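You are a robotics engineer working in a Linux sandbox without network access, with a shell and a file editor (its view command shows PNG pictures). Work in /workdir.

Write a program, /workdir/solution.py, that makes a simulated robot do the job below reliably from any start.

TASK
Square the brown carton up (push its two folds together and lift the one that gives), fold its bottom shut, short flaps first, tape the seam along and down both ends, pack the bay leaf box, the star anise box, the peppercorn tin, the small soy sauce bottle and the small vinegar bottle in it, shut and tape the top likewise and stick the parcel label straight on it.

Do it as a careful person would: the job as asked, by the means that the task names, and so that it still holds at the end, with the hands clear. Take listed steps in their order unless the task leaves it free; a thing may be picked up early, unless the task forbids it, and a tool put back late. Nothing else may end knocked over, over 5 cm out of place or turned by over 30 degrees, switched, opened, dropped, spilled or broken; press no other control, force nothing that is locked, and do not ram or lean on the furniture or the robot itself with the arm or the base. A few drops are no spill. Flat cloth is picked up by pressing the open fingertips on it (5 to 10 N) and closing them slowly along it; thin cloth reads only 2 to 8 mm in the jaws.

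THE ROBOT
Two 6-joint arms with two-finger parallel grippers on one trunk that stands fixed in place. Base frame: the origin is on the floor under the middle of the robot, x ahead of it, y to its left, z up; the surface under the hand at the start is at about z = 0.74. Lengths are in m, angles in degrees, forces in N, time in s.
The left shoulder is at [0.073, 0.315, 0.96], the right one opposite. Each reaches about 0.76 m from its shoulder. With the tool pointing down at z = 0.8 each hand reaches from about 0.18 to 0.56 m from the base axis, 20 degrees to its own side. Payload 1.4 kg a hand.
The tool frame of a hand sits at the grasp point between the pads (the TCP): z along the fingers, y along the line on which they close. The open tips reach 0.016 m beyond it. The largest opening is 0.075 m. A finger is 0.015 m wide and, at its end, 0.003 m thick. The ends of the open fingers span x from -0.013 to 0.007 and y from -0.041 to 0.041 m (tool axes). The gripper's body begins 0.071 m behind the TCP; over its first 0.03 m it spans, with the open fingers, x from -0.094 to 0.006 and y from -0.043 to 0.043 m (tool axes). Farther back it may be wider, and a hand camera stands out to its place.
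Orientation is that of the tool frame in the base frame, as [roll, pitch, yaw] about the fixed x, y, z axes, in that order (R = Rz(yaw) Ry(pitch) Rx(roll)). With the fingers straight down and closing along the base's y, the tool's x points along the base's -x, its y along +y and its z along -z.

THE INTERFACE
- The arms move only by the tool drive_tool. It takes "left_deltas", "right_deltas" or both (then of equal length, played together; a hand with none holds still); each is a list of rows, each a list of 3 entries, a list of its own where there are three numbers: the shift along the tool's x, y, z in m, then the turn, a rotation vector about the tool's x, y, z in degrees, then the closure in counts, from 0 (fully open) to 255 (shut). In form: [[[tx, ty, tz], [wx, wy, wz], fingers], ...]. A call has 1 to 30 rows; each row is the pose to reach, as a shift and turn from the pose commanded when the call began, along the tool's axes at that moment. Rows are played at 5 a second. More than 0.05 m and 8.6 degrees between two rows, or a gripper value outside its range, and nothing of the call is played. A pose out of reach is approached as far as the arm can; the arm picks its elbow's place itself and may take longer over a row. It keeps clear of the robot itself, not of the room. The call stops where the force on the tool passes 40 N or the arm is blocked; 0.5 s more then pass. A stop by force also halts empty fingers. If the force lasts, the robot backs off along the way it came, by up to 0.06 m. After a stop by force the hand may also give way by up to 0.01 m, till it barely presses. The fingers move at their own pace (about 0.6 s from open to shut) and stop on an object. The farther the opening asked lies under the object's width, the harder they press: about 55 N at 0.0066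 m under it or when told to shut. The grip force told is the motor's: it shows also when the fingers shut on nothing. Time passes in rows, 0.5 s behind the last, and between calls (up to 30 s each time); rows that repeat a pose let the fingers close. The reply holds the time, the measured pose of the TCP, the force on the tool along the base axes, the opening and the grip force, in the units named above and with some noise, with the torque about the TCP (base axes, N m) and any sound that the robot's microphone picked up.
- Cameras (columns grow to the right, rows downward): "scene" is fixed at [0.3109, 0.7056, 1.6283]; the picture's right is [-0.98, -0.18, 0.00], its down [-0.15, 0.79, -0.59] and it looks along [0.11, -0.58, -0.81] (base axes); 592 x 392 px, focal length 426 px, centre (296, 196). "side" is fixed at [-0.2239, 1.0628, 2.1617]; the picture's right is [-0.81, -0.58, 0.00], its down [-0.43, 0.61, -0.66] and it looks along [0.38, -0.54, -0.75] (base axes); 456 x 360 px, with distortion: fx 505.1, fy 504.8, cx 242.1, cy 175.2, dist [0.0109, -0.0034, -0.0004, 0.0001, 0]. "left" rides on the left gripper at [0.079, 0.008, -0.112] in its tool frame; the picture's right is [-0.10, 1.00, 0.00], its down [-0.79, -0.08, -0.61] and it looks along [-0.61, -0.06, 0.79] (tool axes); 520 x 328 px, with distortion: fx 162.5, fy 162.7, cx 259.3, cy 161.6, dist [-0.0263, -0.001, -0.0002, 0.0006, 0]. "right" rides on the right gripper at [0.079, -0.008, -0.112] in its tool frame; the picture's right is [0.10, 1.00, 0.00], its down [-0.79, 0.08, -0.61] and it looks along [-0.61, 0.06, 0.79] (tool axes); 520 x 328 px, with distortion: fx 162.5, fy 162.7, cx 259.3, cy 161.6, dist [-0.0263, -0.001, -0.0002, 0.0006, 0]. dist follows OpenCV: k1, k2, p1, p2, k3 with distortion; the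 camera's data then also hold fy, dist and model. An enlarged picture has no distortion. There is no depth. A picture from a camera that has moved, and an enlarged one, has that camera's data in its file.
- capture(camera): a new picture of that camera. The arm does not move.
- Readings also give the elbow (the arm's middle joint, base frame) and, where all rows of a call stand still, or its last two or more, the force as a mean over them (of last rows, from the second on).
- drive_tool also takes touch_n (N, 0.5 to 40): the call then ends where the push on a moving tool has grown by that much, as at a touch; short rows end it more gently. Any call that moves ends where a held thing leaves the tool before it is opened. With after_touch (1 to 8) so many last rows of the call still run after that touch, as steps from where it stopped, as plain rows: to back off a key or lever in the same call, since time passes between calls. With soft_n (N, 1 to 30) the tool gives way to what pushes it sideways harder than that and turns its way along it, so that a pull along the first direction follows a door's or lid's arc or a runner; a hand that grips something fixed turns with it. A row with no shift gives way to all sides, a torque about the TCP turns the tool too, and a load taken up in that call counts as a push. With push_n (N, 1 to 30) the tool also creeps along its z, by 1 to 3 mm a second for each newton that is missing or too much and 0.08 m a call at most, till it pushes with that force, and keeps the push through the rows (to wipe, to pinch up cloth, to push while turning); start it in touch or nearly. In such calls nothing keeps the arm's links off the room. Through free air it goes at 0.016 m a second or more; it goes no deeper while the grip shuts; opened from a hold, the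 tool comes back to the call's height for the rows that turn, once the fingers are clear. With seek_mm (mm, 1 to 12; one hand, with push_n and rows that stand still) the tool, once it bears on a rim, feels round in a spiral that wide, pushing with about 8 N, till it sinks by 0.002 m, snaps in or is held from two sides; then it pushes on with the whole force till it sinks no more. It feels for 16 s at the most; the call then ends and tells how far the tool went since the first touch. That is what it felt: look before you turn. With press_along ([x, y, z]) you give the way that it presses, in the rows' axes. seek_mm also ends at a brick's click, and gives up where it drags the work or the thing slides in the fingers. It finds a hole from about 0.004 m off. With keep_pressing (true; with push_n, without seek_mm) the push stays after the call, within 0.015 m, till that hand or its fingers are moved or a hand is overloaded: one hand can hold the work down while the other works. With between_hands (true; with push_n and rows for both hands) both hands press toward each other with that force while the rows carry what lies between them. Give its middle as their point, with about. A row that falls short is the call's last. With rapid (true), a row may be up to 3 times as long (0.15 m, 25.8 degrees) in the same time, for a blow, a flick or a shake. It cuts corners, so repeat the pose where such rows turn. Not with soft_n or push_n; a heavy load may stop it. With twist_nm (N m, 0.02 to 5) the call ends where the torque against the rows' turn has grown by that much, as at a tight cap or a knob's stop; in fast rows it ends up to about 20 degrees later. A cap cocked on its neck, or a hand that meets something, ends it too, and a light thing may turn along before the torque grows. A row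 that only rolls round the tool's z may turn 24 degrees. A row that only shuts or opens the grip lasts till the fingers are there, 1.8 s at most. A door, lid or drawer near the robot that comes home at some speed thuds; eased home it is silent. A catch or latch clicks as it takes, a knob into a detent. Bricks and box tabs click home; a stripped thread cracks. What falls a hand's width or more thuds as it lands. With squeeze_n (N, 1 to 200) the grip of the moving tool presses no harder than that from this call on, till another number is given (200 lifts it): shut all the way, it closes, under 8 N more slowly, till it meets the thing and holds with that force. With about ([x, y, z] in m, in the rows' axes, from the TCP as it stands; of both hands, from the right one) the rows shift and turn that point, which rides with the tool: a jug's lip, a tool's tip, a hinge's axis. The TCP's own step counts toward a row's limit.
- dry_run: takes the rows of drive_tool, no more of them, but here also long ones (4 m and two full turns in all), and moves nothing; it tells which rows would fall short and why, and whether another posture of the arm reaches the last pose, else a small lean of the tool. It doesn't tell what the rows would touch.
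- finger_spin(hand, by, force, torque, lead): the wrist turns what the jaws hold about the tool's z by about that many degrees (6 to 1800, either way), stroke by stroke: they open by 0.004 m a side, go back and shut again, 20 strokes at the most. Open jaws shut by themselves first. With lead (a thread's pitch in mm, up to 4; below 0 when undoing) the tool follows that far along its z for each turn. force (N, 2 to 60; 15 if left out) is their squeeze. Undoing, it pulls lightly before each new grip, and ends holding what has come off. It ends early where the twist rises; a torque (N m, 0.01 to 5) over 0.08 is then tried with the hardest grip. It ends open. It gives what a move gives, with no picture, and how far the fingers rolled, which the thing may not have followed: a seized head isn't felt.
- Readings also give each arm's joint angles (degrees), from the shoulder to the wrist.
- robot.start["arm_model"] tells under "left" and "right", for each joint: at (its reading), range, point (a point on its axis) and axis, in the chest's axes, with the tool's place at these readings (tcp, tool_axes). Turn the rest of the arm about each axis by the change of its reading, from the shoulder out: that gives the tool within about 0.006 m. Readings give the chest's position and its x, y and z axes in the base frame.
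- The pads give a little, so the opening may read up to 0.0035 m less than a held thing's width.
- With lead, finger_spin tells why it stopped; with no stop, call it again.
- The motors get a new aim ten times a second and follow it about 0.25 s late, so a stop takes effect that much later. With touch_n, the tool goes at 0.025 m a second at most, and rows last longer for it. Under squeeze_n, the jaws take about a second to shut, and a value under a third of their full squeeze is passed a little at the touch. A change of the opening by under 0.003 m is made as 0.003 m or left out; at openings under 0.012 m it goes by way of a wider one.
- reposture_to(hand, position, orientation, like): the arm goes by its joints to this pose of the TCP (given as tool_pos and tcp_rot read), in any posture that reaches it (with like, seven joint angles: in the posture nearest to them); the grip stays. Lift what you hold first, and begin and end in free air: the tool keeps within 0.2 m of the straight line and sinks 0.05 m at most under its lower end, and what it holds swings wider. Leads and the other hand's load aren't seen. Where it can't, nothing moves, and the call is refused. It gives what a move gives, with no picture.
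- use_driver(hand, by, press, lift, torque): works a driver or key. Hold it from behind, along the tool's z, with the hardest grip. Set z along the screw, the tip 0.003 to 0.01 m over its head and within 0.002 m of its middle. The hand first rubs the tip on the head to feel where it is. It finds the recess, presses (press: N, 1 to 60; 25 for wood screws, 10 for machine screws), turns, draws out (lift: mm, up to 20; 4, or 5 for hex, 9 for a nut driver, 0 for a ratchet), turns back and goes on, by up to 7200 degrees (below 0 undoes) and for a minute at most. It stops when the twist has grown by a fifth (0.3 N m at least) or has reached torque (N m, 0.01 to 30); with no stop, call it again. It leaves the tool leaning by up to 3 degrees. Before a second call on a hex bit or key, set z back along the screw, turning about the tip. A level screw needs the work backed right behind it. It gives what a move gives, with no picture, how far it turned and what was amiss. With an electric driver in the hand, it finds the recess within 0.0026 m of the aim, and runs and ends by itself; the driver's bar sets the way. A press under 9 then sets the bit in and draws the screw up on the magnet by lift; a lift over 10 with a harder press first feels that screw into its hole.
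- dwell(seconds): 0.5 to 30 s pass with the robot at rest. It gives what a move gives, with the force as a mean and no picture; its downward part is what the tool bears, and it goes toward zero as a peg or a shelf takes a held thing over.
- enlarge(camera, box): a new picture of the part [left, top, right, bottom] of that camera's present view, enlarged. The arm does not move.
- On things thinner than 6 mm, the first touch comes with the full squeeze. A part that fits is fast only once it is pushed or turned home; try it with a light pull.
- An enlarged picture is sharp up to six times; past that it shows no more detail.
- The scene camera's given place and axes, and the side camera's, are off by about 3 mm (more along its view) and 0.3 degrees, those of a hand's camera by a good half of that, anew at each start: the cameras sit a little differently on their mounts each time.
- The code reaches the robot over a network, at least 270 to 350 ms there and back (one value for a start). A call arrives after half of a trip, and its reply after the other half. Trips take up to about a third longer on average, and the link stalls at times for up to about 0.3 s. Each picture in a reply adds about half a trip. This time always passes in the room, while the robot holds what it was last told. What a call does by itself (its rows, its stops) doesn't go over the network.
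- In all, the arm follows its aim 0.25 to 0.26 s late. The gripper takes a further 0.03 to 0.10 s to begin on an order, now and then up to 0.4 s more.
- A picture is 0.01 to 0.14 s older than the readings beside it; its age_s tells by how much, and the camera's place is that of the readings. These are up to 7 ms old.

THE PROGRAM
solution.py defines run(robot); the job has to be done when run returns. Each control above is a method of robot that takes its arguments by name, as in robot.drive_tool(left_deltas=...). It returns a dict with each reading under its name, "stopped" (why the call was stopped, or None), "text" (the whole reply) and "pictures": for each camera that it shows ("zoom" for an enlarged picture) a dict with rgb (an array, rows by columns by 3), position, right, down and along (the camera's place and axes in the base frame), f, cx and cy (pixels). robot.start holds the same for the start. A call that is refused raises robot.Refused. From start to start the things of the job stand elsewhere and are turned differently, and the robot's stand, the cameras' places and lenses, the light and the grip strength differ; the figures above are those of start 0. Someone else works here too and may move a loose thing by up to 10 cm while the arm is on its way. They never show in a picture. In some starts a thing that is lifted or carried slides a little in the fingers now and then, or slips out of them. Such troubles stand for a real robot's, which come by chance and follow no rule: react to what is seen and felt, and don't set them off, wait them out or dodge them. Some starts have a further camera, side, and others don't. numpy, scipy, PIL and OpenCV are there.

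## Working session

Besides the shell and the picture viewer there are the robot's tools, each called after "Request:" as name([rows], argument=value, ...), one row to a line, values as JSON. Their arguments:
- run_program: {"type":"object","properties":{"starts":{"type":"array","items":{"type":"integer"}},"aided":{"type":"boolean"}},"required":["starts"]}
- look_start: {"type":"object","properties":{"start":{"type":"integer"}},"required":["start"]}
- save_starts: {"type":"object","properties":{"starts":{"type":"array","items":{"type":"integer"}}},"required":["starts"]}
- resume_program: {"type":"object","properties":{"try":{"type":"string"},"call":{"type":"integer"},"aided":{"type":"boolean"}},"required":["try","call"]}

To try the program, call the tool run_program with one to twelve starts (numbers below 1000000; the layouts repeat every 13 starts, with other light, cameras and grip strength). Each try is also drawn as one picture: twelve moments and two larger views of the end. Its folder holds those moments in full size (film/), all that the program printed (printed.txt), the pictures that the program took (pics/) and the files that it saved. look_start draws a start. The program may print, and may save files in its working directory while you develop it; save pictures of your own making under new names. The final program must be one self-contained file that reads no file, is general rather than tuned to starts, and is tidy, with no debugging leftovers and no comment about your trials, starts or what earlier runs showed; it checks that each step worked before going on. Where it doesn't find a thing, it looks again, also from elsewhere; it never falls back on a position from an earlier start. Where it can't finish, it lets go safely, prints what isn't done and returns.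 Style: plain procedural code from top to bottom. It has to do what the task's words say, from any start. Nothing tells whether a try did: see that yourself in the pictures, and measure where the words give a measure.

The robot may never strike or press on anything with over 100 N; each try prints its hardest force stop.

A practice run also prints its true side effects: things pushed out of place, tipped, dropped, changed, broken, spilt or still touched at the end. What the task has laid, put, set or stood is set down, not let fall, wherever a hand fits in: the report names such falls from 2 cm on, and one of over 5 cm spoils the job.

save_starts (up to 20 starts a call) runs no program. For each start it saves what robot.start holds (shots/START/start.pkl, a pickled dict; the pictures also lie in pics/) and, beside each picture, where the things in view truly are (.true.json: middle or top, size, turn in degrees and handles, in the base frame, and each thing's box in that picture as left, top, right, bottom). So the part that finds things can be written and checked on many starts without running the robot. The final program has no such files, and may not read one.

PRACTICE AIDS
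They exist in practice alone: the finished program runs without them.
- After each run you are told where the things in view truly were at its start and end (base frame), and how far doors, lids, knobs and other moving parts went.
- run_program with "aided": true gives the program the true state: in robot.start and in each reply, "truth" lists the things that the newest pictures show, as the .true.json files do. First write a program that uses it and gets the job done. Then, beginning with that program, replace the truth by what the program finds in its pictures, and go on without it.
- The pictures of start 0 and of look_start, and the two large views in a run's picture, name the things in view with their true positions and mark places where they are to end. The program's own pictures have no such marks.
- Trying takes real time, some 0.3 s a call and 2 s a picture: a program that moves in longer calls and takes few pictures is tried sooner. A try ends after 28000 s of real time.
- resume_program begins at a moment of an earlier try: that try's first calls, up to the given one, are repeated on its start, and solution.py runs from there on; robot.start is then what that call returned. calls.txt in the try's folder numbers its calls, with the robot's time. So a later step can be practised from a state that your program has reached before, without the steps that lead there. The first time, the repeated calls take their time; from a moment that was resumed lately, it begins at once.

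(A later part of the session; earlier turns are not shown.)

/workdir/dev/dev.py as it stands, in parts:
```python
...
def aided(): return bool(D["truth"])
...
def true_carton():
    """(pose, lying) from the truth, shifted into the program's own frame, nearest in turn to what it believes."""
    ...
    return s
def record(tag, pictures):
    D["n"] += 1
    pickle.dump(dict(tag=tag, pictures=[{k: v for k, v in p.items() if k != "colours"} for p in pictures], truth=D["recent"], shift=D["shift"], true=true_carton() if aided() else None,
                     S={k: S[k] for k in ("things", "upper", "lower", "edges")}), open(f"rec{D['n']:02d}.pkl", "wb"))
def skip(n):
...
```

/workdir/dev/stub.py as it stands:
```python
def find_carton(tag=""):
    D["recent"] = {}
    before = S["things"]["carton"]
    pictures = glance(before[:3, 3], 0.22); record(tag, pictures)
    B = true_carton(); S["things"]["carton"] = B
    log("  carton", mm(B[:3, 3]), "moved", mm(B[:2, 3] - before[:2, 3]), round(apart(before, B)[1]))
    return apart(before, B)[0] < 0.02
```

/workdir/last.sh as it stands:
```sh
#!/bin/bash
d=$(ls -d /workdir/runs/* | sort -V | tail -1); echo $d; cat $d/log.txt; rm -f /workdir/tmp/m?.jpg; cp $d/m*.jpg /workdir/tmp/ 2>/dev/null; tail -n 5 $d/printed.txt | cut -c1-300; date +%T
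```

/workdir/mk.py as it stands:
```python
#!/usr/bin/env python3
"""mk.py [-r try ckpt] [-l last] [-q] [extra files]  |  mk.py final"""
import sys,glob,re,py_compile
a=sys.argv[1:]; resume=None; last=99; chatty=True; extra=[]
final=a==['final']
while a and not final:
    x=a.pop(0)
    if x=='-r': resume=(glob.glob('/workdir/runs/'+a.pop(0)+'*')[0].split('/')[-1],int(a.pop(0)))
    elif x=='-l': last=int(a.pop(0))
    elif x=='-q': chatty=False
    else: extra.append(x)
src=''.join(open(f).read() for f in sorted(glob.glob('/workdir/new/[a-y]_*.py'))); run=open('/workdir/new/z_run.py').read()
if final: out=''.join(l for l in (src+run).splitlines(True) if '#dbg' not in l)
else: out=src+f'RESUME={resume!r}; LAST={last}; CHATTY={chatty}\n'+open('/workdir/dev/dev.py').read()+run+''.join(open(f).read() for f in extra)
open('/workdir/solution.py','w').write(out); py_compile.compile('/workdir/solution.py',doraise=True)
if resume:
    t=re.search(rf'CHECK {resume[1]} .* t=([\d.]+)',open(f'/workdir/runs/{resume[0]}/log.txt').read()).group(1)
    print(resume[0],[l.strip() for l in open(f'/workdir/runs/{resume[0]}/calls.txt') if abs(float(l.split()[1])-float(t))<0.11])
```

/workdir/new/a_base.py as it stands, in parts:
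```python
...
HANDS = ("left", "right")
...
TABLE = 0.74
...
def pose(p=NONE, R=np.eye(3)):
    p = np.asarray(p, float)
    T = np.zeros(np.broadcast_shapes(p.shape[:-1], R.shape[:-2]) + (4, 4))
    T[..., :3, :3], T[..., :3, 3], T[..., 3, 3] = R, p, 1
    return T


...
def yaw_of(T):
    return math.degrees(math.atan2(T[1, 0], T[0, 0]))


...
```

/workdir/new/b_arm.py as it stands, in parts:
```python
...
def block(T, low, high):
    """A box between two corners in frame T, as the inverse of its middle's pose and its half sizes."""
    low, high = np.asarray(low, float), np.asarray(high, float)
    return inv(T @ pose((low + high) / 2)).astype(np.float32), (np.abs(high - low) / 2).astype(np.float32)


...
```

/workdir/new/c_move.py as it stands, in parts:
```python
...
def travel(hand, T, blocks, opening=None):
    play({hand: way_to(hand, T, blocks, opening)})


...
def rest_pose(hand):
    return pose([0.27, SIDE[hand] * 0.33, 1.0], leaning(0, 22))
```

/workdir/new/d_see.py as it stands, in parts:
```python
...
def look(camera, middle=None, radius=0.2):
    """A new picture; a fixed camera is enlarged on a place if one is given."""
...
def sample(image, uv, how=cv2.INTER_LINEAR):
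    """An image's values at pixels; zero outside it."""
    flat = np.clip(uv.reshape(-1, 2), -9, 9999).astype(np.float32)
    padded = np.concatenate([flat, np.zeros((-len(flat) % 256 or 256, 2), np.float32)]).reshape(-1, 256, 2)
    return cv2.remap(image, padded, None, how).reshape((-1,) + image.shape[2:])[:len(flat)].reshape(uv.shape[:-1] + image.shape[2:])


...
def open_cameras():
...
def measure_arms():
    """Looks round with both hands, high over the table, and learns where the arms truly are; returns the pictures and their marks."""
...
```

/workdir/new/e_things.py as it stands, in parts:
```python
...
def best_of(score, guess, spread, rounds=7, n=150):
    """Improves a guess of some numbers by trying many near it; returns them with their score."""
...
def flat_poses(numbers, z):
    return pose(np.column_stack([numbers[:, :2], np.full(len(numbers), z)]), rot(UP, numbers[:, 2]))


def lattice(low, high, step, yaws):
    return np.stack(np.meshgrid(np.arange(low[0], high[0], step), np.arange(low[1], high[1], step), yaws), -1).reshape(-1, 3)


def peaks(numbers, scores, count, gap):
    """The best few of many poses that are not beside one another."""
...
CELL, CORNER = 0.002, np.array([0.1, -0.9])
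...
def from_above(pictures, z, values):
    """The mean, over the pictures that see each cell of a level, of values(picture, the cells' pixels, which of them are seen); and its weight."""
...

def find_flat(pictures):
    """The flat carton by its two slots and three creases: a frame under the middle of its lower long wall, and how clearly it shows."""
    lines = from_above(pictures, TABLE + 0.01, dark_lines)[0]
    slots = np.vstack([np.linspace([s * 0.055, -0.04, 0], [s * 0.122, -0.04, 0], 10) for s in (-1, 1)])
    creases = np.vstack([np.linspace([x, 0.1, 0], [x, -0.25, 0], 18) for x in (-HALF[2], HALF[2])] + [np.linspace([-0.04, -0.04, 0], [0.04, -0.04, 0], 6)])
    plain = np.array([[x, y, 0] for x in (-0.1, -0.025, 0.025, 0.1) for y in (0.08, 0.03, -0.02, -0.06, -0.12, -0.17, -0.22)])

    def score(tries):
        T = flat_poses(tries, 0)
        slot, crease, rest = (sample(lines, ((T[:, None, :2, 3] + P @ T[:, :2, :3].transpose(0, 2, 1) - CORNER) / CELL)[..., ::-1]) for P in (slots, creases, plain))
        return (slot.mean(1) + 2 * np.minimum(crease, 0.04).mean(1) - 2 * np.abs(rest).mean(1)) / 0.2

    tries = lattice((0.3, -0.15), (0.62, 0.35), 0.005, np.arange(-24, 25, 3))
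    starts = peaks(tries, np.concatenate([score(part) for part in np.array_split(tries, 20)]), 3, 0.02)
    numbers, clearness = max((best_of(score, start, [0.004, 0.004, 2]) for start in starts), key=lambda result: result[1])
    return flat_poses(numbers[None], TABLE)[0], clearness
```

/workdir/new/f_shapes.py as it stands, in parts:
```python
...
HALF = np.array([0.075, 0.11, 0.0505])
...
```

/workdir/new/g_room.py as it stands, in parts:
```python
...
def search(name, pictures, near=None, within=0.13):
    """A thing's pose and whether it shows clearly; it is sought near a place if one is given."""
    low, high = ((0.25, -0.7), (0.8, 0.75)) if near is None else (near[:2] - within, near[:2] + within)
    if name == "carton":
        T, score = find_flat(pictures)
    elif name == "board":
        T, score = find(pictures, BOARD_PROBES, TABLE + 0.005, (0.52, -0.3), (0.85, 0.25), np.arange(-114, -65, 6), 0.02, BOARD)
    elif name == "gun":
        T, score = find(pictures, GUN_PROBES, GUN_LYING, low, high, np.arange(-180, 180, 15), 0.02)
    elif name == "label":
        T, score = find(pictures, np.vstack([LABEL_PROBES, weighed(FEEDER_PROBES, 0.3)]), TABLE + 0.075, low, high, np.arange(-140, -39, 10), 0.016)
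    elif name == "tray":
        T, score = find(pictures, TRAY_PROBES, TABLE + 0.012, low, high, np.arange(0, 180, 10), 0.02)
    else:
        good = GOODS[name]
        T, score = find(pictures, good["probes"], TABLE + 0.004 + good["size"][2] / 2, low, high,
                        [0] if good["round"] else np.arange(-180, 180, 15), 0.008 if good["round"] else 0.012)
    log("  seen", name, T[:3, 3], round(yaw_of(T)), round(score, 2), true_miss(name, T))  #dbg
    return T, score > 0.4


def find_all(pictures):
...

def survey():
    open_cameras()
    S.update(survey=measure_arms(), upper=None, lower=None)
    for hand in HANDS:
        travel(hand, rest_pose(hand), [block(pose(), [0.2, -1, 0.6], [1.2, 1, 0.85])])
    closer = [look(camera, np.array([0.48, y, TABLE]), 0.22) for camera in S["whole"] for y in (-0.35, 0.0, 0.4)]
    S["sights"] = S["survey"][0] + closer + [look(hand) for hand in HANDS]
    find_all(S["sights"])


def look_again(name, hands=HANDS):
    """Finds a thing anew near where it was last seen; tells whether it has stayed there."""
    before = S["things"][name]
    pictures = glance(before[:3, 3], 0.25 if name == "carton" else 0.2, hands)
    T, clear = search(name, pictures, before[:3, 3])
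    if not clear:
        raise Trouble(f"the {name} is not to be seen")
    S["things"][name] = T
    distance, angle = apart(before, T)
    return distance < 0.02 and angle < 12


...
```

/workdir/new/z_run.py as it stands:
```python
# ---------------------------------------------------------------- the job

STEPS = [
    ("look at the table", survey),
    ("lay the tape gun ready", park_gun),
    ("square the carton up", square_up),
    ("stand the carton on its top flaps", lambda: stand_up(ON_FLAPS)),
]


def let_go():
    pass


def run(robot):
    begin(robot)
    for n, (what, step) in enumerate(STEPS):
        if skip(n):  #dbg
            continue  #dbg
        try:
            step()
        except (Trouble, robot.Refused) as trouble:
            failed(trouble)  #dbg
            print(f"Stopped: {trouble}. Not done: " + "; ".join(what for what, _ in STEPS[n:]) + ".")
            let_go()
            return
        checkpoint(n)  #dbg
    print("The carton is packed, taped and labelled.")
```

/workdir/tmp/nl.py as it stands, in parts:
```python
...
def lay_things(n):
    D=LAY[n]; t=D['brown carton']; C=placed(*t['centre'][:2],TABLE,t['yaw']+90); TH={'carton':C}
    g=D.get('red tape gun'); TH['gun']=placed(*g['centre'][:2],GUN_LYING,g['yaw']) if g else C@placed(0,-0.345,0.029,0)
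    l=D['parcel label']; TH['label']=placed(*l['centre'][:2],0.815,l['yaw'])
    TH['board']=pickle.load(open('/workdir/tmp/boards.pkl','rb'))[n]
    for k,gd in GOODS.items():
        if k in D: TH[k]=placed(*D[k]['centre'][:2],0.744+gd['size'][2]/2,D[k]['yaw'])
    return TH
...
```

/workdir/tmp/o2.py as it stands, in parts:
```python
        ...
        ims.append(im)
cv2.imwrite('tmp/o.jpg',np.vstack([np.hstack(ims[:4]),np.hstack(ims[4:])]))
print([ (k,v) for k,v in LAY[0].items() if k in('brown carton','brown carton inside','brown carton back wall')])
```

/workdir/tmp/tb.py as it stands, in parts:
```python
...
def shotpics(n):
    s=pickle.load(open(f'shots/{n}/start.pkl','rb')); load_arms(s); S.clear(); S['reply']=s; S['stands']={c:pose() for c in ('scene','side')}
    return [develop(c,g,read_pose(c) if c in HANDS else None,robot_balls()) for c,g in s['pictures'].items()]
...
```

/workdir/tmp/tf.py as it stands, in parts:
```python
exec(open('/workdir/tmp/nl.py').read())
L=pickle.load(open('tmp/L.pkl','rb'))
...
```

Request:
run_program(starts=[0], aided=true)

```text
start 0: the program ran to its end; ended at 89 s after 42 calls; force stops 0; side effects: none; picture: runs/066_start0/film.png
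truly, at the start (base frame, m): brown carton middle [0.419, 0.047, 0.742], turned -91.0 degrees; bay leaf box middle [0.67, 0.404, 0.76], turned 139.0 degrees; brown carton inside top [0.375, 0.048, 0.818], turned -91.0 degrees; star anise box middle [0.585, 0.306, 0.764], turned 139.0 degrees; peppercorn tin middle [0.497, 0.33, 0.772], turned 139.0 degrees; small soy sauce bottle middle [0.633, 0.49, 0.784], turned 139.0 degrees; small vinegar bottle middle [0.564, 0.41, 0.784], turned 139.0 degrees; parcel label middle [0.461, -0.459, 0.815], turned -94.0 degrees; label feeder middle [0.487, -0.461, 0.777], turned -94.0 degrees; red tape gun middle [0.469, -0.287, 0.769], turned -4.0 degrees; brown carton right bottom flap middle [0.33, -0.136, 0.744], turned to -0.0 degrees (shut 90.0, open 0.0); brown carton back bottom flap middle [0.327, -0.101, 0.751], turned to 0.0 degrees (shut 90.0, open 0.0); brown carton back wall middle [0.416, -0.103, 0.751], turned to 178.0 degrees (shut 90.0, open 0.0); brown carton back top flap middle [0.504, -0.105, 0.751], turned to 0.0 degrees (shut 90.0, open 0.0)
truly, at the end (base frame, m): brown carton middle [0.419, 0.047, 0.742], turned -91.0 degrees; bay leaf box middle [0.67, 0.404, 0.76], turned 139.0 degrees; brown carton inside top [0.375, 0.048, 0.818], turned -91.0 degrees; star anise box middle [0.585, 0.306, 0.764], turned 139.0 degrees; peppercorn tin middle [0.497, 0.33, 0.772], turned 139.0 degrees; small soy sauce bottle middle [0.633, 0.49, 0.784], turned 139.0 degrees; small vinegar bottle middle [0.564, 0.41, 0.784], turned 139.0 degrees; parcel label middle [0.461, -0.459, 0.815], turned -94.0 degrees; red tape gun middle [0.469, -0.287, 0.769], turned -4.0 degrees; brown carton right bottom flap middle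 [0.33, -0.136, 0.744], turned to -0.0 degrees (shut 90.0, open 0.0); label feeder middle [0.487, -0.461, 0.777], turned -94.0 degrees; brown carton back bottom flap middle [0.327, -0.101, 0.751], turned to 0.0 degrees (shut 90.0, open 0.0); brown carton left bottom flap middle [0.335, 0.084, 0.748], turned to 0.0 degrees (shut 90.0, open 0.0); brown carton back wall middle [0.416, -0.103, 0.751], turned to 178.0 degrees (shut 90.0, open 0.0); brown carton left wall middle [0.42, 0.082, 0.748], turned to 2.0 degrees (shut 90.0, open 0.0); brown carton front bottom flap middle [0.331, 0.049, 0.742], turned to 0.0 degrees (shut 90.0, open 0.0)
truly, parts that move: brown carton right bottom flap turns from 90 (shut) to 0 (open) degrees: -0 at the start, -0 to -0 on the way, -0 at the end; brown carton back bottom flap turns from 90 (shut) to 0 (open) degrees: 0 at the start, 0 to 0 on the way, 0 at the end; brown carton back wall turns from 90 (shut) to 0 (open) degrees: 178 at the start, 178 to 178 on the way, 178 at the end; brown carton back top flap turns from 90 (shut) to 0 (open) degrees: 0 at the start, 0 to 0 on the way, 0 at the end; brown carton left bottom flap turns from 90 (shut) to 0 (open) degrees: 0 at the start, 0 to 0 on the way, 0 at the end; brown carton left wall turns from 90 (shut) to 0 (open) degrees: 2 at the start, 2 to 2 on the way, 2 at the end; brown carton front bottom flap turns from 90 (shut) to 0 (open) degrees: 0 at the start, 0 to 0 on the way, 0 at the end; brown carton left top flap turns from 90 (shut) to 0 (open) degrees: 0 at the start, 0 to 0 on the way, 0 at the end
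Stopped: the board is not to be seen. Not done: look at the table; lay the tape gun ready; square the carton up; stand the carton on its top flaps.
```

```bash
cd /workdir; ./last.sh; cat runs/066_start0/calls.txt | tr '\n' ';' | cut -c1-900; ls runs/066_start0/pics | head -50 | tr '\n' ' '
```

```text
/workdir/runs/066_start0
flaws 3356 2544 [0.4 -0.1 -0.4 3.9 2.5 -0.9] [-0.1 0.1 -0.1 2.5 -1.5 -2.4] []
seen carton [0.411 0.198 0.74 ] -1 0.56 miss [-8 151] -0
seen board [0.801 -0.115 0.745] 130 0.27
seen board [0.818 -0.025 0.745] 141 0.34
FAILED the board is not to be seen ['Traceback (most recent call last):', ' step()', ' File "solution.py", line 1041, in survey', ' ~~~~~~~~^^^^^^^^^^^^^', ' raise Trouble(f"the {name} is not to be seen")']
Stopped: the board is not to be seen. Not done: look at the table; lay the tape gun ready; square the carton up; stand the carton on its top flaps.
18:15:35
1 3.1 s drive_tool;2 7.4 s drive_tool;3 12.1 s drive_tool;4 12.5 s capture;5 13.2 s capture;6 18.9 s drive_tool;7 19.5 s capture;8 20.1 s capture;9 25.6 s drive_tool;10 26.1 s capture;11 26.6 s capture;12 29.1 s drive_tool;13 29.4 s capture;14 30.0 s capture;15 36.4 s drive_tool;16 36.8 s capture;17 37.5 s capture;18 41.8 s drive_tool;19 42.2 s capture;20 42.8 s capture;21 46.4 s drive_tool;22 46.7 s capture;23 47.3 s capture;24 51.0 s drive_tool;25 51.4 s capture;26 52.0 s capture;27 71.8 s drive_tool;28 77.6 s drive_tool;29 77.9 s enlarge;30 78.6 s enlarge;31 79.2 s enlarge;32 79.8 s enlarge;33 80.4 s enlarge;34 80.9 s enlarge;35 81.5 s capture;36 82.1 s capture;37 85.1 s enlarge;38 85.7 s enlarge;39 86.2 s capture;40 86.8 s capture;41 88.5 s enlarge;42 89.1 s enlarge;
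000_left.json 000_left.png 000_right.json 000_right.png 000_scene.json 000_scene.png 000_side.json 000_side.png 005_left.json 005_left.png 007_right.json 007_right.png 010_left.json 010_left.png 011_right.json 011_right.png 014_left.json 014_left.png 015_right.json 015_right.png 017_left.json 017_left.png 018_right.json 018_right.png 021_left.json 021_left.png 022_right.json 022_right.png 025_left.json 025_left.png 026_right.json 026_right.png 028_left.json 028_left.png 029_right.json 029_right.png 032_left.json 032_left.png 033_right.json 033_right.png 038_zoom.json 038_zoom.png 039_zoom.json 039_zoom.png 040_zoom.json 040_zoom.png 041_zoom.json 041_zoom.png 042_zoom.json 042_zoom.png 
```

```bash
cd /workdir; sed -i 's/np.arange(-114, -65, 6), 0.02, BOARD)/np.arange(-18, 19, 6), 0.02, BOARD)/' new/g_room.py; python3 - <<'EOF'
p='/workdir/new/g_room.py'; s=open(p).read()
s=s.replace('''    find_all(S["sights"])
''','''    record("survey", S["sights"])  #dbg
    find_all(S["sights"])
''')
open(p,'w').write(s)
p='/workdir/dev/dev.py'; s=open(p).read()
s=s.replace('''true=true_carton() if aided() else None,
                     S={k: S[k] for k in ("things", "upper", "lower", "edges")})''','''true=true_carton() if aided() and S["upper"] else None, all=D["truth"],
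                     S={k: S.get(k) for k in ("things", "upper", "lower", "edges", "wood")})''')
open(p,'w').write(s)
EOF
./mk.py -l 0 dev/stub.py
```

```text
(no output)
```

Request:
run_program(starts=[0,8,1], aided=true)

```text
start 0: the program ran to its end; ended at 115 s after 37 calls; force stops 0; side effects: none; picture: runs/067_start0/film.png
truly, at the start (base frame, m): brown carton middle [0.419, 0.047, 0.742], turned -91.0 degrees; bay leaf box middle [0.67, 0.404, 0.76], turned 139.0 degrees; brown carton inside top [0.375, 0.048, 0.818], turned -91.0 degrees; star anise box middle [0.585, 0.306, 0.764], turned 139.0 degrees; peppercorn tin middle [0.497, 0.33, 0.772], turned 139.0 degrees; small soy sauce bottle middle [0.633, 0.49, 0.784], turned 139.0 degrees; small vinegar bottle middle [0.564, 0.41, 0.784], turned 139.0 degrees; parcel label middle [0.461, -0.459, 0.815], turned -94.0 degrees; label feeder middle [0.487, -0.461, 0.777], turned -94.0 degrees; red tape gun middle [0.469, -0.287, 0.769], turned -4.0 degrees; brown carton right bottom flap middle [0.33, -0.136, 0.744], turned to -0.0 degrees (shut 90.0, open 0.0); brown carton back bottom flap middle [0.327, -0.101, 0.751], turned to 0.0 degrees (shut 90.0, open 0.0); brown carton back wall middle [0.416, -0.103, 0.751], turned to 178.0 degrees (shut 90.0, open 0.0); brown carton back top flap middle [0.504, -0.105, 0.751], turned to 0.0 degrees (shut 90.0, open 0.0)
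truly, at the end (base frame, m): brown carton middle [0.419, 0.047, 0.742], turned -91.0 degrees; bay leaf box middle [0.67, 0.404, 0.76], turned 139.0 degrees; brown carton inside top [0.375, 0.048, 0.818], turned -91.0 degrees; star anise box middle [0.585, 0.306, 0.764], turned 139.0 degrees; peppercorn tin middle [0.497, 0.33, 0.772], turned 139.0 degrees; small soy sauce bottle middle [0.633, 0.49, 0.784], turned 139.0 degrees; small vinegar bottle middle [0.564, 0.41, 0.784], turned 139.0 degrees; parcel label middle [0.461, -0.459, 0.815], turned -94.0 degrees; red tape gun middle [0.469, -0.287, 0.769], turned -4.0 degrees; brown carton right bottom flap middle [0.33, -0.136, 0.744], turned to -0.0 degrees (shut 90.0, open 0.0); label feeder middle [0.487, -0.461, 0.777], turned -94.0 degrees; brown carton back bottom flap middle [0.327, -0.101, 0.751], turned to 0.0 degrees (shut 90.0, open 0.0); brown carton left bottom flap middle [0.335, 0.084, 0.748], turned to 0.0 degrees (shut 90.0, open 0.0); brown carton back wall middle [0.416, -0.103, 0.751], turned to 178.0 degrees (shut 90.0, open 0.0); brown carton left wall middle [0.42, 0.082, 0.748], turned to 2.0 degrees (shut 90.0, open 0.0); brown carton front bottom flap middle [0.331, 0.049, 0.742], turned to 0.0 degrees (shut 90.0, open 0.0)
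truly, parts that move: brown carton right bottom flap turns from 90 (shut) to 0 (open) degrees: -0 at the start, -0 to -0 on the way, -0 at the end; brown carton back bottom flap turns from 90 (shut) to 0 (open) degrees: 0 at the start, 0 to 0 on the way, 0 at the end; brown carton back wall turns from 90 (shut) to 0 (open) degrees: 178 at the start, 178 to 178 on the way, 178 at the end; brown carton back top flap turns from 90 (shut) to 0 (open) degrees: 0 at the start, 0 to 0 on the way, 0 at the end; brown carton left bottom flap turns from 90 (shut) to 0 (open) degrees: 0 at the start, 0 to 0 on the way, 0 at the end; brown carton left wall turns from 90 (shut) to 0 (open) degrees: 2 at the start, 2 to 2 on the way, 2 at the end; brown carton front bottom flap turns from 90 (shut) to 0 (open) degrees: 0 at the start, 0 to 0 on the way, 0 at the end; brown carton left top flap turns from 90 (shut) to 0 (open) degrees: 0 at the start, 0 to 0 on the way, 0 at the end
The carton is packed, taped and labelled.

start 8: the program ran to its end; ended at 117 s after 37 calls; force stops 0; side effects: none; picture: runs/067_start8/film.png
truly, at the start (base frame, m): bay leaf box middle [0.483, 0.465, 0.76], turned 18.0 degrees; brown carton inside top [0.365, 0.2, 0.818], turned -90.0 degrees; star anise box middle [0.443, 0.589, 0.764], turned 18.0 degrees; peppercorn tin middle [0.509, 0.652, 0.772], turned 18.0 degrees; small soy sauce bottle middle [0.575, 0.452, 0.784], turned 18.0 degrees; small vinegar bottle middle [0.543, 0.553, 0.784], turned 18.0 degrees; parcel label middle [0.389, -0.308, 0.815], turned -101.0 degrees; brown carton back bottom flap middle [0.321, 0.05, 0.751], turned to 0.0 degrees (shut 90.0, open 0.0); brown carton back wall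 middle [0.41, 0.05, 0.751], turned to 178.0 degrees (shut 90.0, open 0.0); red tape gun middle [0.409, -0.12, 0.769], turned -7.0 degrees; brown carton front bottom flap middle [0.321, 0.2, 0.742], turned to 0.0 degrees (shut 90.0, open 0.0); brown carton back top flap middle [0.499, 0.05, 0.751], turned to 0.0 degrees (shut 90.0, open 0.0); brown carton left bottom flap middle [0.325, 0.235, 0.748], turned to 0.0 degrees (shut 90.0, open 0.0); brown carton left wall middle [0.41, 0.235, 0.748], turned to 2.0 degrees (shut 90.0, open 0.0); brown carton front top flap middle [0.499, 0.2, 0.742], turned to 0.0 degrees (shut 90.0, open 0.0); brown carton left top flap middle [0.495, 0.235, 0.748], turned to 0.0 degrees (shut 90.0, open 0.0)
truly, at the end (base frame, m): bay leaf box middle [0.483, 0.465, 0.76], turned 18.0 degrees; brown carton inside top [0.365, 0.2, 0.818], turned -90.0 degrees; star anise box middle [0.443, 0.589, 0.764], turned 18.0 degrees; peppercorn tin middle [0.509, 0.652, 0.772], turned 18.0 degrees; small soy sauce bottle middle [0.575, 0.452, 0.784], turned 18.0 degrees; small vinegar bottle middle [0.543, 0.553, 0.784], turned 18.0 degrees; parcel label middle [0.389, -0.308, 0.815], turned -101.0 degrees; label feeder middle [0.414, -0.313, 0.777], turned -101.0 degrees; brown carton left bottom flap middle [0.325, 0.235, 0.748], turned to 0.0 degrees (shut 90.0, open 0.0); brown carton front bottom flap middle [0.321, 0.2, 0.742], turned to 0.0 degrees (shut 90.0, open 0.0); brown carton left wall middle [0.41, 0.235, 0.748], turned to 2.0 degrees (shut 90.0, open 0.0); brown carton left top flap middle [0.495, 0.235, 0.748], turned to 0.0 degrees (shut 90.0, open 0.0); red tape gun middle [0.409, -0.12, 0.769], turned -7.0 degrees; brown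 carton front top flap middle [0.499, 0.2, 0.742], turned to 0.0 degrees (shut 90.0, open 0.0); brown carton back bottom flap middle [0.321, 0.05, 0.751], turned to 0.0 degrees (shut 90.0, open 0.0); brown carton back wall middle [0.41, 0.05, 0.751], turned to 178.0 degrees (shut 90.0, open 0.0)
truly, parts that move: brown carton back bottom flap turns from 90 (shut) to 0 (open) degrees: 0 at the start, 0 to 0 on the way, 0 at the end; brown carton back wall turns from 90 (shut) to 0 (open) degrees: 178 at the start, 178 to 178 on the way, 178 at the end; brown carton front bottom flap turns from 90 (shut) to 0 (open) degrees: 0 at the start, 0 to 0 on the way, 0 at the end; brown carton back top flap turns from 90 (shut) to 0 (open) degrees: 0 at the start, 0 to 0 on the way, 0 at the end; brown carton left bottom flap turns from 90 (shut) to 0 (open) degrees: 0 at the start, 0 to 0 on the way, 0 at the end; brown carton left wall turns from 90 (shut) to 0 (open) degrees: 2 at the start, 2 to 2 on the way, 2 at the end; brown carton front top flap turns from 90 (shut) to 0 (open) degrees: 0 at the start, 0 to 0 on the way, 0 at the end; brown carton left top flap turns from 90 (shut) to 0 (open) degrees: 0 at the start, 0 to 0 on the way, 0 at the end
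The carton is packed, taped and labelled.

start 1: the program ran to its end; ended at 120 s after 41 calls; force stops 0; side effects: none; picture: runs/067_start1/film.png
truly, at the start (base frame, m): brown carton middle [0.515, 0.101, 0.742], turned -90.0 degrees; bay leaf box middle [0.564, 0.352, 0.76], turned 41.0 degrees; brown carton inside top [0.47, 0.102, 0.818], turned -90.0 degrees; star anise box middle [0.479, 0.451, 0.764], turned 41.0 degrees; peppercorn tin middle [0.515, 0.535, 0.772], turned 41.0 degrees; small soy sauce bottle middle [0.653, 0.377, 0.784], turned 41.0 degrees; small vinegar bottle middle [0.585, 0.456, 0.784], turned 41.0 degrees; parcel label middle [0.494, -0.41, 0.815], turned -90.0 degrees; brown carton back bottom flap middle [0.425, -0.048, 0.751], turned to 0.0 degrees (shut 90.0, open 0.0); brown carton front bottom flap middle [0.426, 0.102, 0.742], turned to 0.0 degrees (shut 90.0, open 0.0); brown carton left bottom flap middle [0.43, 0.137, 0.748], turned to 0.0 degrees (shut 90.0, open 0.0); brown carton back wall middle [0.514, -0.048, 0.751], turned to 178.0 degrees (shut 90.0, open 0.0); brown carton left wall middle [0.515, 0.137, 0.748], turned to 2.0 degrees (shut 90.0, open 0.0); red tape gun middle [0.462, -0.25, 0.769], turned 9.0 degrees; brown carton back top flap middle [0.603, -0.049, 0.751], turned to 0.0 degrees (shut 90.0, open 0.0); brown carton front top flap middle [0.604, 0.101, 0.742], turned to 0.0 degrees (shut 90.0, open 0.0)
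truly, at the end (base frame, m): brown carton middle [0.515, 0.101, 0.742], turned -90.0 degrees; bay leaf box middle [0.564, 0.352, 0.76], turned 41.0 degrees; brown carton inside top [0.47, 0.102, 0.818], turned -90.0 degrees; star anise box middle [0.479, 0.451, 0.764], turned 41.0 degrees; peppercorn tin middle [0.515, 0.535, 0.772], turned 41.0 degrees; small soy sauce bottle middle [0.653, 0.377, 0.784], turned 41.0 degrees; small vinegar bottle middle [0.585, 0.456, 0.784], turned 41.0 degrees; parcel label middle [0.494, -0.41, 0.815], turned -90.0 degrees; red tape gun middle [0.462, -0.25, 0.769], turned 9.0 degrees; label feeder middle [0.52, -0.41, 0.777], turned -90.0 degrees; brown carton left bottom flap middle [0.43, 0.137, 0.748], turned to 0.0 degrees (shut 90.0, open 0.0); brown carton front bottom flap middle [0.426, 0.102, 0.742], turned to 0.0 degrees (shut 90.0, open 0.0); brown carton right bottom flap middle [0.429, -0.083, 0.744], turned to -0.0 degrees (shut 90.0, open 0.0); goods tray middle [0.553, 0.429, 0.746], turned 41.0 degrees; brown carton left wall middle [0.515, 0.137, 0.748], turned to 2.0 degrees (shut 90.0, open 0.0); brown carton back bottom flap middle [0.425, -0.048, 0.751], turned to 0.0 degrees (shut 90.0, open 0.0)
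truly, parts that move: brown carton back bottom flap turns from 90 (shut) to 0 (open) degrees: 0 at the start, 0 to 0 on the way, 0 at the end; brown carton front bottom flap turns from 90 (shut) to 0 (open) degrees: 0 at the start, 0 to 0 on the way, 0 at the end; brown carton left bottom flap turns from 90 (shut) to 0 (open) degrees: 0 at the start, 0 to 0 on the way, 0 at the end; brown carton back wall turns from 90 (shut) to 0 (open) degrees: 178 at the start, 178 to 178 on the way, 178 at the end; brown carton left wall turns from 90 (shut) to 0 (open) degrees: 2 at the start, 2 to 2 on the way, 2 at the end; brown carton back top flap turns from 90 (shut) to 0 (open) degrees: 0 at the start, 0 to 0 on the way, 0 at the end; brown carton front top flap turns from 90 (shut) to 0 (open) degrees: 0 at the start, 0 to 0 on the way, 0 at the end; brown carton left top flap turns from 90 (shut) to 0 (open) degrees: 0 at the start, 0 to 0 on the way, 0 at the end
The carton is packed, taped and labelled.
```

```bash
cd /workdir; for d in runs/067_*; do echo $d; cat $d/log.txt | cut -c1-150; done; ls -la runs/067_start0/*.pkl
```

```text
runs/067_start0
flaws 3527 2628 [0.5 -0.2 -0.2 3.9 2.5 -0.7] [0. -0. -0. 2.6 -1.5 -2.3] []
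seen carton [0.414 0.044 0.74 ] -2 0.59 miss [-5 -3] -1
seen board [0.666 -0.044 0.745] -94 0.7
seen gun [0.461 -0.286 0.769] -1 0.78 miss [-8 1] 3
seen label [0.454 -0.458 0.815] -94 0.85 miss [-7 1] -0
seen tray [0.59 0.379 0.752] 140 0.94
seen bay leaf box [0.664 0.4 0.76 ] 139 0.77 miss [-6 -4] 0
seen star anise box [0.58 0.303 0.764] 139 0.6 miss [-5 -3] -0
seen peppercorn tin [0.49 0.328 0.772] 0 0.75 miss [-7 -2] -139
seen small soy sauce bottle [0.627 0.49 0.784] 0 0.74 miss [-6 0] -139
seen small vinegar bottle [0.559 0.406 0.784] 0 0.71 miss [-5 -4] -139
CHECK 0 look at the table t=114.7 cpu=49
runs/067_start1
flaws 3971 2994 [-0.1 -0.3 0.2 1.9 -1.2 -0.2] [0.1 0.1 -0.3 3.7 2.4 3.4] []
seen carton [0.511 0.097 0.74 ] -1 0.37 miss [-4 -4] -1
seen carton [0.511 0.097 0.74 ] -1 0.4 miss [-4 -4] -1
seen board [0.661 0.004 0.745] -89 0.63
seen gun [0.456 -0.256 0.769] 9 0.83 miss [-6 -6] -0
seen label [0.488 -0.421 0.815] -89 0.88 miss [-6 -11] 1
seen tray [0.548 0.424 0.752] 41 0.84
seen bay leaf box [0.559 0.35 0.76 ] 41 0.79 miss [-5 -2] 0
seen star anise box [0.474 0.448 0.764] 42 0.66 miss [-5 -3] 1
seen peppercorn tin [0.511 0.532 0.772] 0 0.8 miss [-4 -3] -41
seen small soy sauce bottle [0.65 0.374 0.784] 0 0.72 miss [-3 -3] -41
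seen small vinegar bottle [0.582 0.453 0.784] 0 0.73 miss [-3 -3] -41
CHECK 0 look at the table t=119.8 cpu=50
runs/067_start8
flaws 3701 2742 [-0.1 0.2 0.3 0.3 -0.8 -2.7] [-0.2 -0.4 0. 2. -1.7 -0.5] []
seen carton [0.407 0.201 0.74 ] 0 0.68 miss [-3 1] -0
seen board [0.602 0.098 0.745] -95 0.71
seen gun [0.402 -0.119 0.769] -7 0.69 miss [-7 1] -0
seen label [0.387 -0.308 0.815] -102 0.92 miss [-2 0] -1
seen tray [0.502 0.538 0.752] 17 0.8
seen bay leaf box [0.48 0.467 0.76 ] 17 0.81 miss [-3 2] -1
seen star anise box [0.44 0.591 0.764] 17 0.65 miss [-3 2] -1
seen peppercorn tin [0.505 0.653 0.772] 0 0.77 miss [-4 1] -18
seen small soy sauce bottle [0.572 0.453 0.784] 0 0.72 miss [-3 1] -18
seen small vinegar bottle [0.54 0.554 0.784] 0 0.73 miss [-3 1] -18
CHECK 0 look at the table t=116.8 cpu=50
-rw-r--r-- 1 agent agent 194879247 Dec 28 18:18 runs/067_start0/ck0.pkl
-rw-r--r-- 1 agent agent  35840339 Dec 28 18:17 runs/067_start0/rec01.pkl
```

```bash
cd /workdir; cat > tmp/ff.py <<'EOF'
exec(open('/workdir/tmp/nl.py').read())
ims=[]
for d in ('067_start0','067_start1','067_start8'):
    R=pickle.load(open(f'runs/{d}/rec01.pkl','rb')); P=R['pictures']; row=[]
    t=R['all'].get('brown carton') or dict(centre=[0.41,0.2]); c=np.array(t['centre'][:2]); i,j=((c-CORNER)/CELL).astype(int)
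    rgb=np.dstack([from_above(P,TABLE+0.008,lambda p,uv,seen:sample(p['rgb'][...,k].astype(np.float32),uv))[0] for k in (2,1,0)])
    L=from_above(P,TABLE+0.01,dark_lines)[0]
    for im in (np.clip(rgb*1.3,0,255),np.clip(128-L*1500,0,255)[...,None].repeat(3,2)):
        row.append(cv2.resize(im[i-90:i+90,j-160:j+110][::-1,::-1].astype(np.uint8),None,fx=2,fy=2))
    ims.append(np.hstack(row))
cv2.imwrite('tmp/o.jpg',np.vstack(ims))
EOF
python3 tmp/ff.py
```

```text
(no output)
```

View /workdir/tmp/o.jpg

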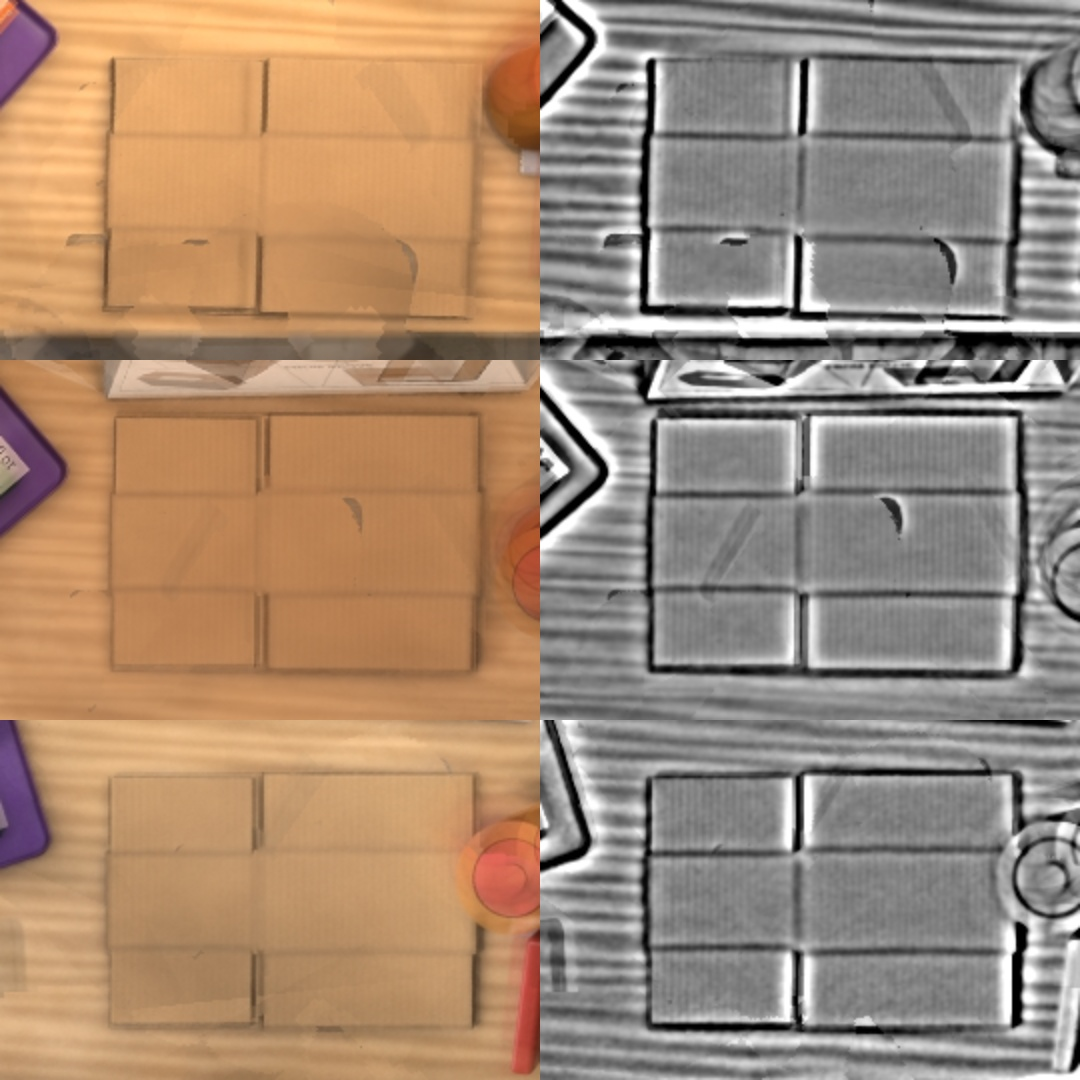

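```bash
cd /workdir; python3 - <<'EOF'
p='/workdir/new/e_things.py'; s=open(p).read()
old=s[s.index('def find_flat(pictures):'):]
new='''def find_flat(pictures):
    """The flat carton by its outline, creases and slots: a frame under the middle of its lower long wall, and how clearly it shows."""
    lines = from_above(pictures, TABLE + 0.008, dark_lines)[0]
    dark, busy = np.clip(lines / 0.03, -1, 1), np.minimum(cv2.blur(np.abs(lines), (5, 5)) / 0.02, 1)
    lengthwise = np.vstack([np.linspace([x, 0.1, 0], [x, -0.25, 0], 14) for x in (-0.126, -HALF[2], HALF[2], 0.126)])
    crosswise = np.vstack([np.linspace([-0.12, y, 0], [0.12, y, 0], 12) for y in (0.11, -0.038, -0.042, -0.26)])
    plain = np.array([[x, y, 0] for x in (-0.09, -0.02, 0.02, 0.09) for y in (0.08, 0.035, -0.01, -0.07, -0.12, -0.17, -0.22)])

    def score(tries):
        T = flat_poses(tries, 0)
        return sum(weight * sample(image, ((T[:, None, :2, 3] + P @ T[:, :2, :3].transpose(0, 2, 1) - CORNER) / CELL)[..., ::-1]).mean(1)
                   for weight, image, P in ((0.55, dark, lengthwise), (0.55, dark, crosswise), (-0.4, busy, plain)))

    tries = lattice((0.3, -0.15), (0.64, 0.35), 0.004, np.arange(-24, 25, 2))
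    starts = peaks(tries, np.concatenate([score(part) for part in np.array_split(tries, 30)]), 3, 0.02)
    numbers, clearness = max((best_of(score, start, [0.003, 0.003, 1.5]) for start in starts), key=lambda result: result[1])
    S["second"] = sorted(best_of(score, start, [0.003, 0.003, 1.5])[1] for start in starts)[-2]  #dbg
    return flat_poses(numbers[None], TABLE)[0], clearness


'''
open(p,'w').write(s.replace(old,new))
EOF
cat > tmp/ff2.py <<'EOF'
exec(open('/workdir/tmp/tb.py').read().split("if __name__")[0])
def mm(v): return np.round(np.asarray(v)*1000).astype(int)
for d in ('067_start0','067_start1','067_start8'):
    R=pickle.load(open(f'runs/{d}/rec01.pkl','rb')); P=R['pictures']; t=R['all'].get('brown carton') or dict(centre=[0.41,0.2],yaw=-90)
    for name,Q in (('all',P),('late',P[-8:]),('hands',P[-2:])):
        t0=time.time(); C,sc=find_flat(Q); print(d,name,mm(C[:2,3]-t['centre'][:2]),round(yaw_of(C)-t['yaw']-90,1),round(sc,2),round(S['second'],2),round(time.time()-t0,1))
out=[]
for n in range(20):
    P=[p for p in shotpics(n) if p['camera'] not in HANDS]; C,sc=find_flat(P); out.append(f"{n}:{mm(C[:2,3]-lay_things(n%13)['carton'][:2,3])} {sc:.2f}/{S['second']:.2f}")
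print(' '.join(out))
EOF
python3 tmp/ff2.py
```

```text
067_start0 all [-6 -3] -0.8 0.49 0.33 1.9
067_start0 late [-6 -3] -0.8 0.52 0.29 1.5
067_start0 hands [-7  0] -0.6 0.45 0.25 1.4
067_start1 all [-4 -5] -0.2 0.5 0.24 1.8
067_start1 late [-3 -3] -1.2 0.52 0.22 1.5
067_start1 hands [-6 -3] -0.2 0.33 0.19 1.3
067_start8 all [-4  0] -0.1 0.69 0.2 2.0
067_start8 late [-4  3] -0.0 0.59 0.15 1.6
067_start8 hands [-2  0] 0.1 0.57 0.38 1.4
0:[ 5 -4] 0.55/0.23 1:[ 4 -7] 0.49/0.20 2:[-2  4] 0.54/0.31 3:[7 0] 0.51/0.26 4:[ 1 -3] 0.52/0.26 5:[-2 -4] 0.81/0.32 6:[0 1] 0.69/0.37 7:[ 4 -8] 0.34/0.19 8:[ 0 -2] 0.36/0.17 9:[-4  9] 0.57/0.29 10:[1 1] 0.23/0.17 11:[-3 -6] 0.27/0.10 12:[4 1] 0.47/0.20 13:[ 1 -3] 0.81/0.44 14:[ 1 -3] 0.33/0.14 15:[-2 -2] 0.70/0.46 16:[0 0] 0.57/0.20 17:[2 1] 0.52/0.21 18:[1 2] 0.68/0.29 19:[-1  1] 0.45/0.26
```

```bash
cd /workdir; rm runs/067_*/ck0.pkl; python3 - <<'EOF'
p='/workdir/new/e_things.py'; s=open(p).read()
old=s[s.index('    starts = peaks(tries, np.concatenate([score(part) for part in np.array_split(tries, 30)])'):]
new='''    starts = peaks(tries, np.concatenate([score(part) for part in np.array_split(tries, 30)]), 3, 0.03)
    _, (_, second), (numbers, best) = sorted((best_of(score, start, [0.003, 0.003, 1.5]) for start in starts), key=lambda result: result[1])
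    return flat_poses(numbers[None], TABLE)[0], 5 * (best - second)


'''
open(p,'w').write(s.replace(old,new))
p='/workdir/new/g_room.py'; s=open(p).read()
old=s[s.index('def survey():'):s.index('def look_again')]
new='''def survey():
    open_cameras()
    pictures, rows = measure_arms()
    S.update(survey=([{key: picture[key] for key in ("camera", "given", "read")} for picture in pictures], rows), upper=None, lower=None)
    for hand in HANDS:
        travel(hand, rest_pose(hand), [block(pose(), [0.2, -1, 0.6], [1.2, 1, 0.85])])
    pictures += [look(camera, np.array([0.48, y, TABLE]), 0.22) for camera in S["whole"] for y in (-0.35, 0.0, 0.4)] + [look(hand) for hand in HANDS]
    find_all(pictures)


'''
open(p,'w').write(s.replace(old,new))
EOF
./mk.py dev/stub.py
```

```text
(no output)
```

Request:
run_program(starts=[0], aided=true)

```text
start 0: the program crashed; ended at 174 s after 73 calls; force stops 0; side effects: none; picture: runs/068_start0/film.png
truly, at the start (base frame, m): brown carton middle [0.419, 0.047, 0.742], turned -91.0 degrees; bay leaf box middle [0.67, 0.404, 0.76], turned 139.0 degrees; brown carton inside top [0.375, 0.048, 0.818], turned -91.0 degrees; star anise box middle [0.585, 0.306, 0.764], turned 139.0 degrees; peppercorn tin middle [0.497, 0.33, 0.772], turned 139.0 degrees; small soy sauce bottle middle [0.633, 0.49, 0.784], turned 139.0 degrees; small vinegar bottle middle [0.564, 0.41, 0.784], turned 139.0 degrees; parcel label middle [0.461, -0.459, 0.815], turned -94.0 degrees; label feeder middle [0.487, -0.461, 0.777], turned -94.0 degrees; red tape gun middle [0.469, -0.287, 0.769], turned -4.0 degrees; brown carton right bottom flap middle [0.33, -0.136, 0.744], turned to -0.0 degrees (shut 90.0, open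 0.0); brown carton back bottom flap middle [0.327, -0.101, 0.751], turned to 0.0 degrees (shut 90.0, open 0.0); brown carton back wall middle [0.416, -0.103, 0.751], turned to 178.0 degrees (shut 90.0, open 0.0); brown carton back top flap middle [0.504, -0.105, 0.751], turned to 0.0 degrees (shut 90.0, open 0.0)
truly, at the end (base frame, m): brown carton middle [0.413, 0.028, 0.742], turned -87.0 degrees; bay leaf box middle [0.67, 0.404, 0.76], turned 139.0 degrees; brown carton inside top [0.368, 0.025, 0.818], turned -87.0 degrees; star anise box middle [0.585, 0.306, 0.764], turned 139.0 degrees; peppercorn tin middle [0.497, 0.33, 0.772], turned 139.0 degrees; small soy sauce bottle middle [0.633, 0.49, 0.784], turned 139.0 degrees; small vinegar bottle middle [0.564, 0.41, 0.784], turned 139.0 degrees; parcel label middle [0.461, -0.459, 0.815], turned -94.0 degrees; brown carton right bottom flap middle [0.338, -0.162, 0.744], turned to -0.0 degrees (shut 90.0, open 0.0); brown carton left wall middle [0.411, 0.063, 0.748], turned to 2.0 degrees (shut 90.0, open 0.0); brown carton back bottom flap middle [0.332, -0.127, 0.751], turned to 0.0 degrees (shut 90.0, open 0.0); brown carton left bottom flap middle [0.326, 0.058, 0.748], turned to 0.0 degrees (shut 90.0, open 0.0); brown carton back wall middle [0.421, -0.122, 0.751], turned to 178.0 degrees (shut 90.0, open 0.0); brown carton front bottom flap middle [0.324, 0.023, 0.742], turned to 0.0 degrees (shut 90.0, open 0.0); brown carton left top flap middle [0.496, 0.068, 0.748], turned to 0.0 degrees (shut 90.0, open 0.0); brown carton front top flap middle [0.501, 0.033, 0.742], turned to 0.0 degrees (shut 90.0, open 0.0)
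truly, parts that move: brown carton right bottom flap turns from 90 (shut) to 0 (open) degrees: -0 at the start, -0 to -0 on the way, -0 at the end; brown carton back bottom flap turns from 90 (shut) to 0 (open) degrees: 0 at the start, 0 to 0 on the way, 0 at the end; brown carton back wall turns from 90 (shut) to 0 (open) degrees: 178 at the start, 178 to 178 on the way, 178 at the end; brown carton back top flap turns from 90 (shut) to 0 (open) degrees: 0 at the start, 0 to 0 on the way, 0 at the end; brown carton left bottom flap turns from 90 (shut) to 0 (open) degrees: 0 at the start, 0 to 0 on the way, 0 at the end; brown carton left wall turns from 90 (shut) to 0 (open) degrees: 2 at the start, 2 to 2 on the way, 2 at the end; brown carton front bottom flap turns from 90 (shut) to 0 (open) degrees: 0 at the start, 0 to 0 on the way, 0 at the end; brown carton left top flap turns from 90 (shut) to 0 (open) degrees: 0 at the start, 0 to 0 on the way, 0 at the end
Traceback (most recent call last):
  File "solution.py", line 1407, in run
    step()
    ~~~~^^
  File "solution.py", line 1186, in square_up
    folds = break_fold(ground, height)
  File "solution.py", line 1173, in break_fold
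    log("  force", force, mm(shift), truth_line())  #dbg
                                     ~~~~~~~~~~^^
  File "solution.py", line 1359, in truth_line
    if t: s = f"c={mm(np.array((t.get('top') or t['centre'])) + D['shift'])} y={t['yaw'] + 90:.0f} t={t['tilt']} "
                                                                                                      ~^^^^^^^^
KeyError: 'tilt'
```

```bash
cd /workdir; ./last.sh | tail -n +13
```

```text
CHECK 0 look at the table t=109.1 cpu=46
seen gun [0.461 -0.285 0.769] -2 0.78 miss [-8 2] 2
gun grip [4 1 1] [-0.1 -0.1 -0. ] 0.0219
parking [0.322 -0.39 ] 40 score 1.0 aside 0.3
CHECK 1 lay the tape gun ready t=137.1 cpu=47
seen carton [0.414 0.045 0.74 ] -2 0.51 miss [-5 -2] -1
touched -0.012 [np.int64(3), np.int64(8)]
flaws 3506 2628 [0.4 -0.1 -0.3 3.8 2.3 -0.7] [-0.2 0. -0.2 2.7 -1.5 -2.4] [-0.4 0.8]
seen carton [0.411 0.045 0.74 ] -1 0.5 miss [-8 -2] 0
at folds [array([-20, 104, 1]), array([-21, -250, 11])] 11
                                     ~~~~~~~~~~^^
  File "solution.py", line 1359, in truth_line
    if t: s = f"c={mm(np.array((t.get('top') or t['centre'])) + D['shift'])} y={t['yaw'] + 90:.0f} t={t['tilt']} "
                                                                                                      ~^^^^^^^^
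KeyError: 'tilt'
18:41:13
```

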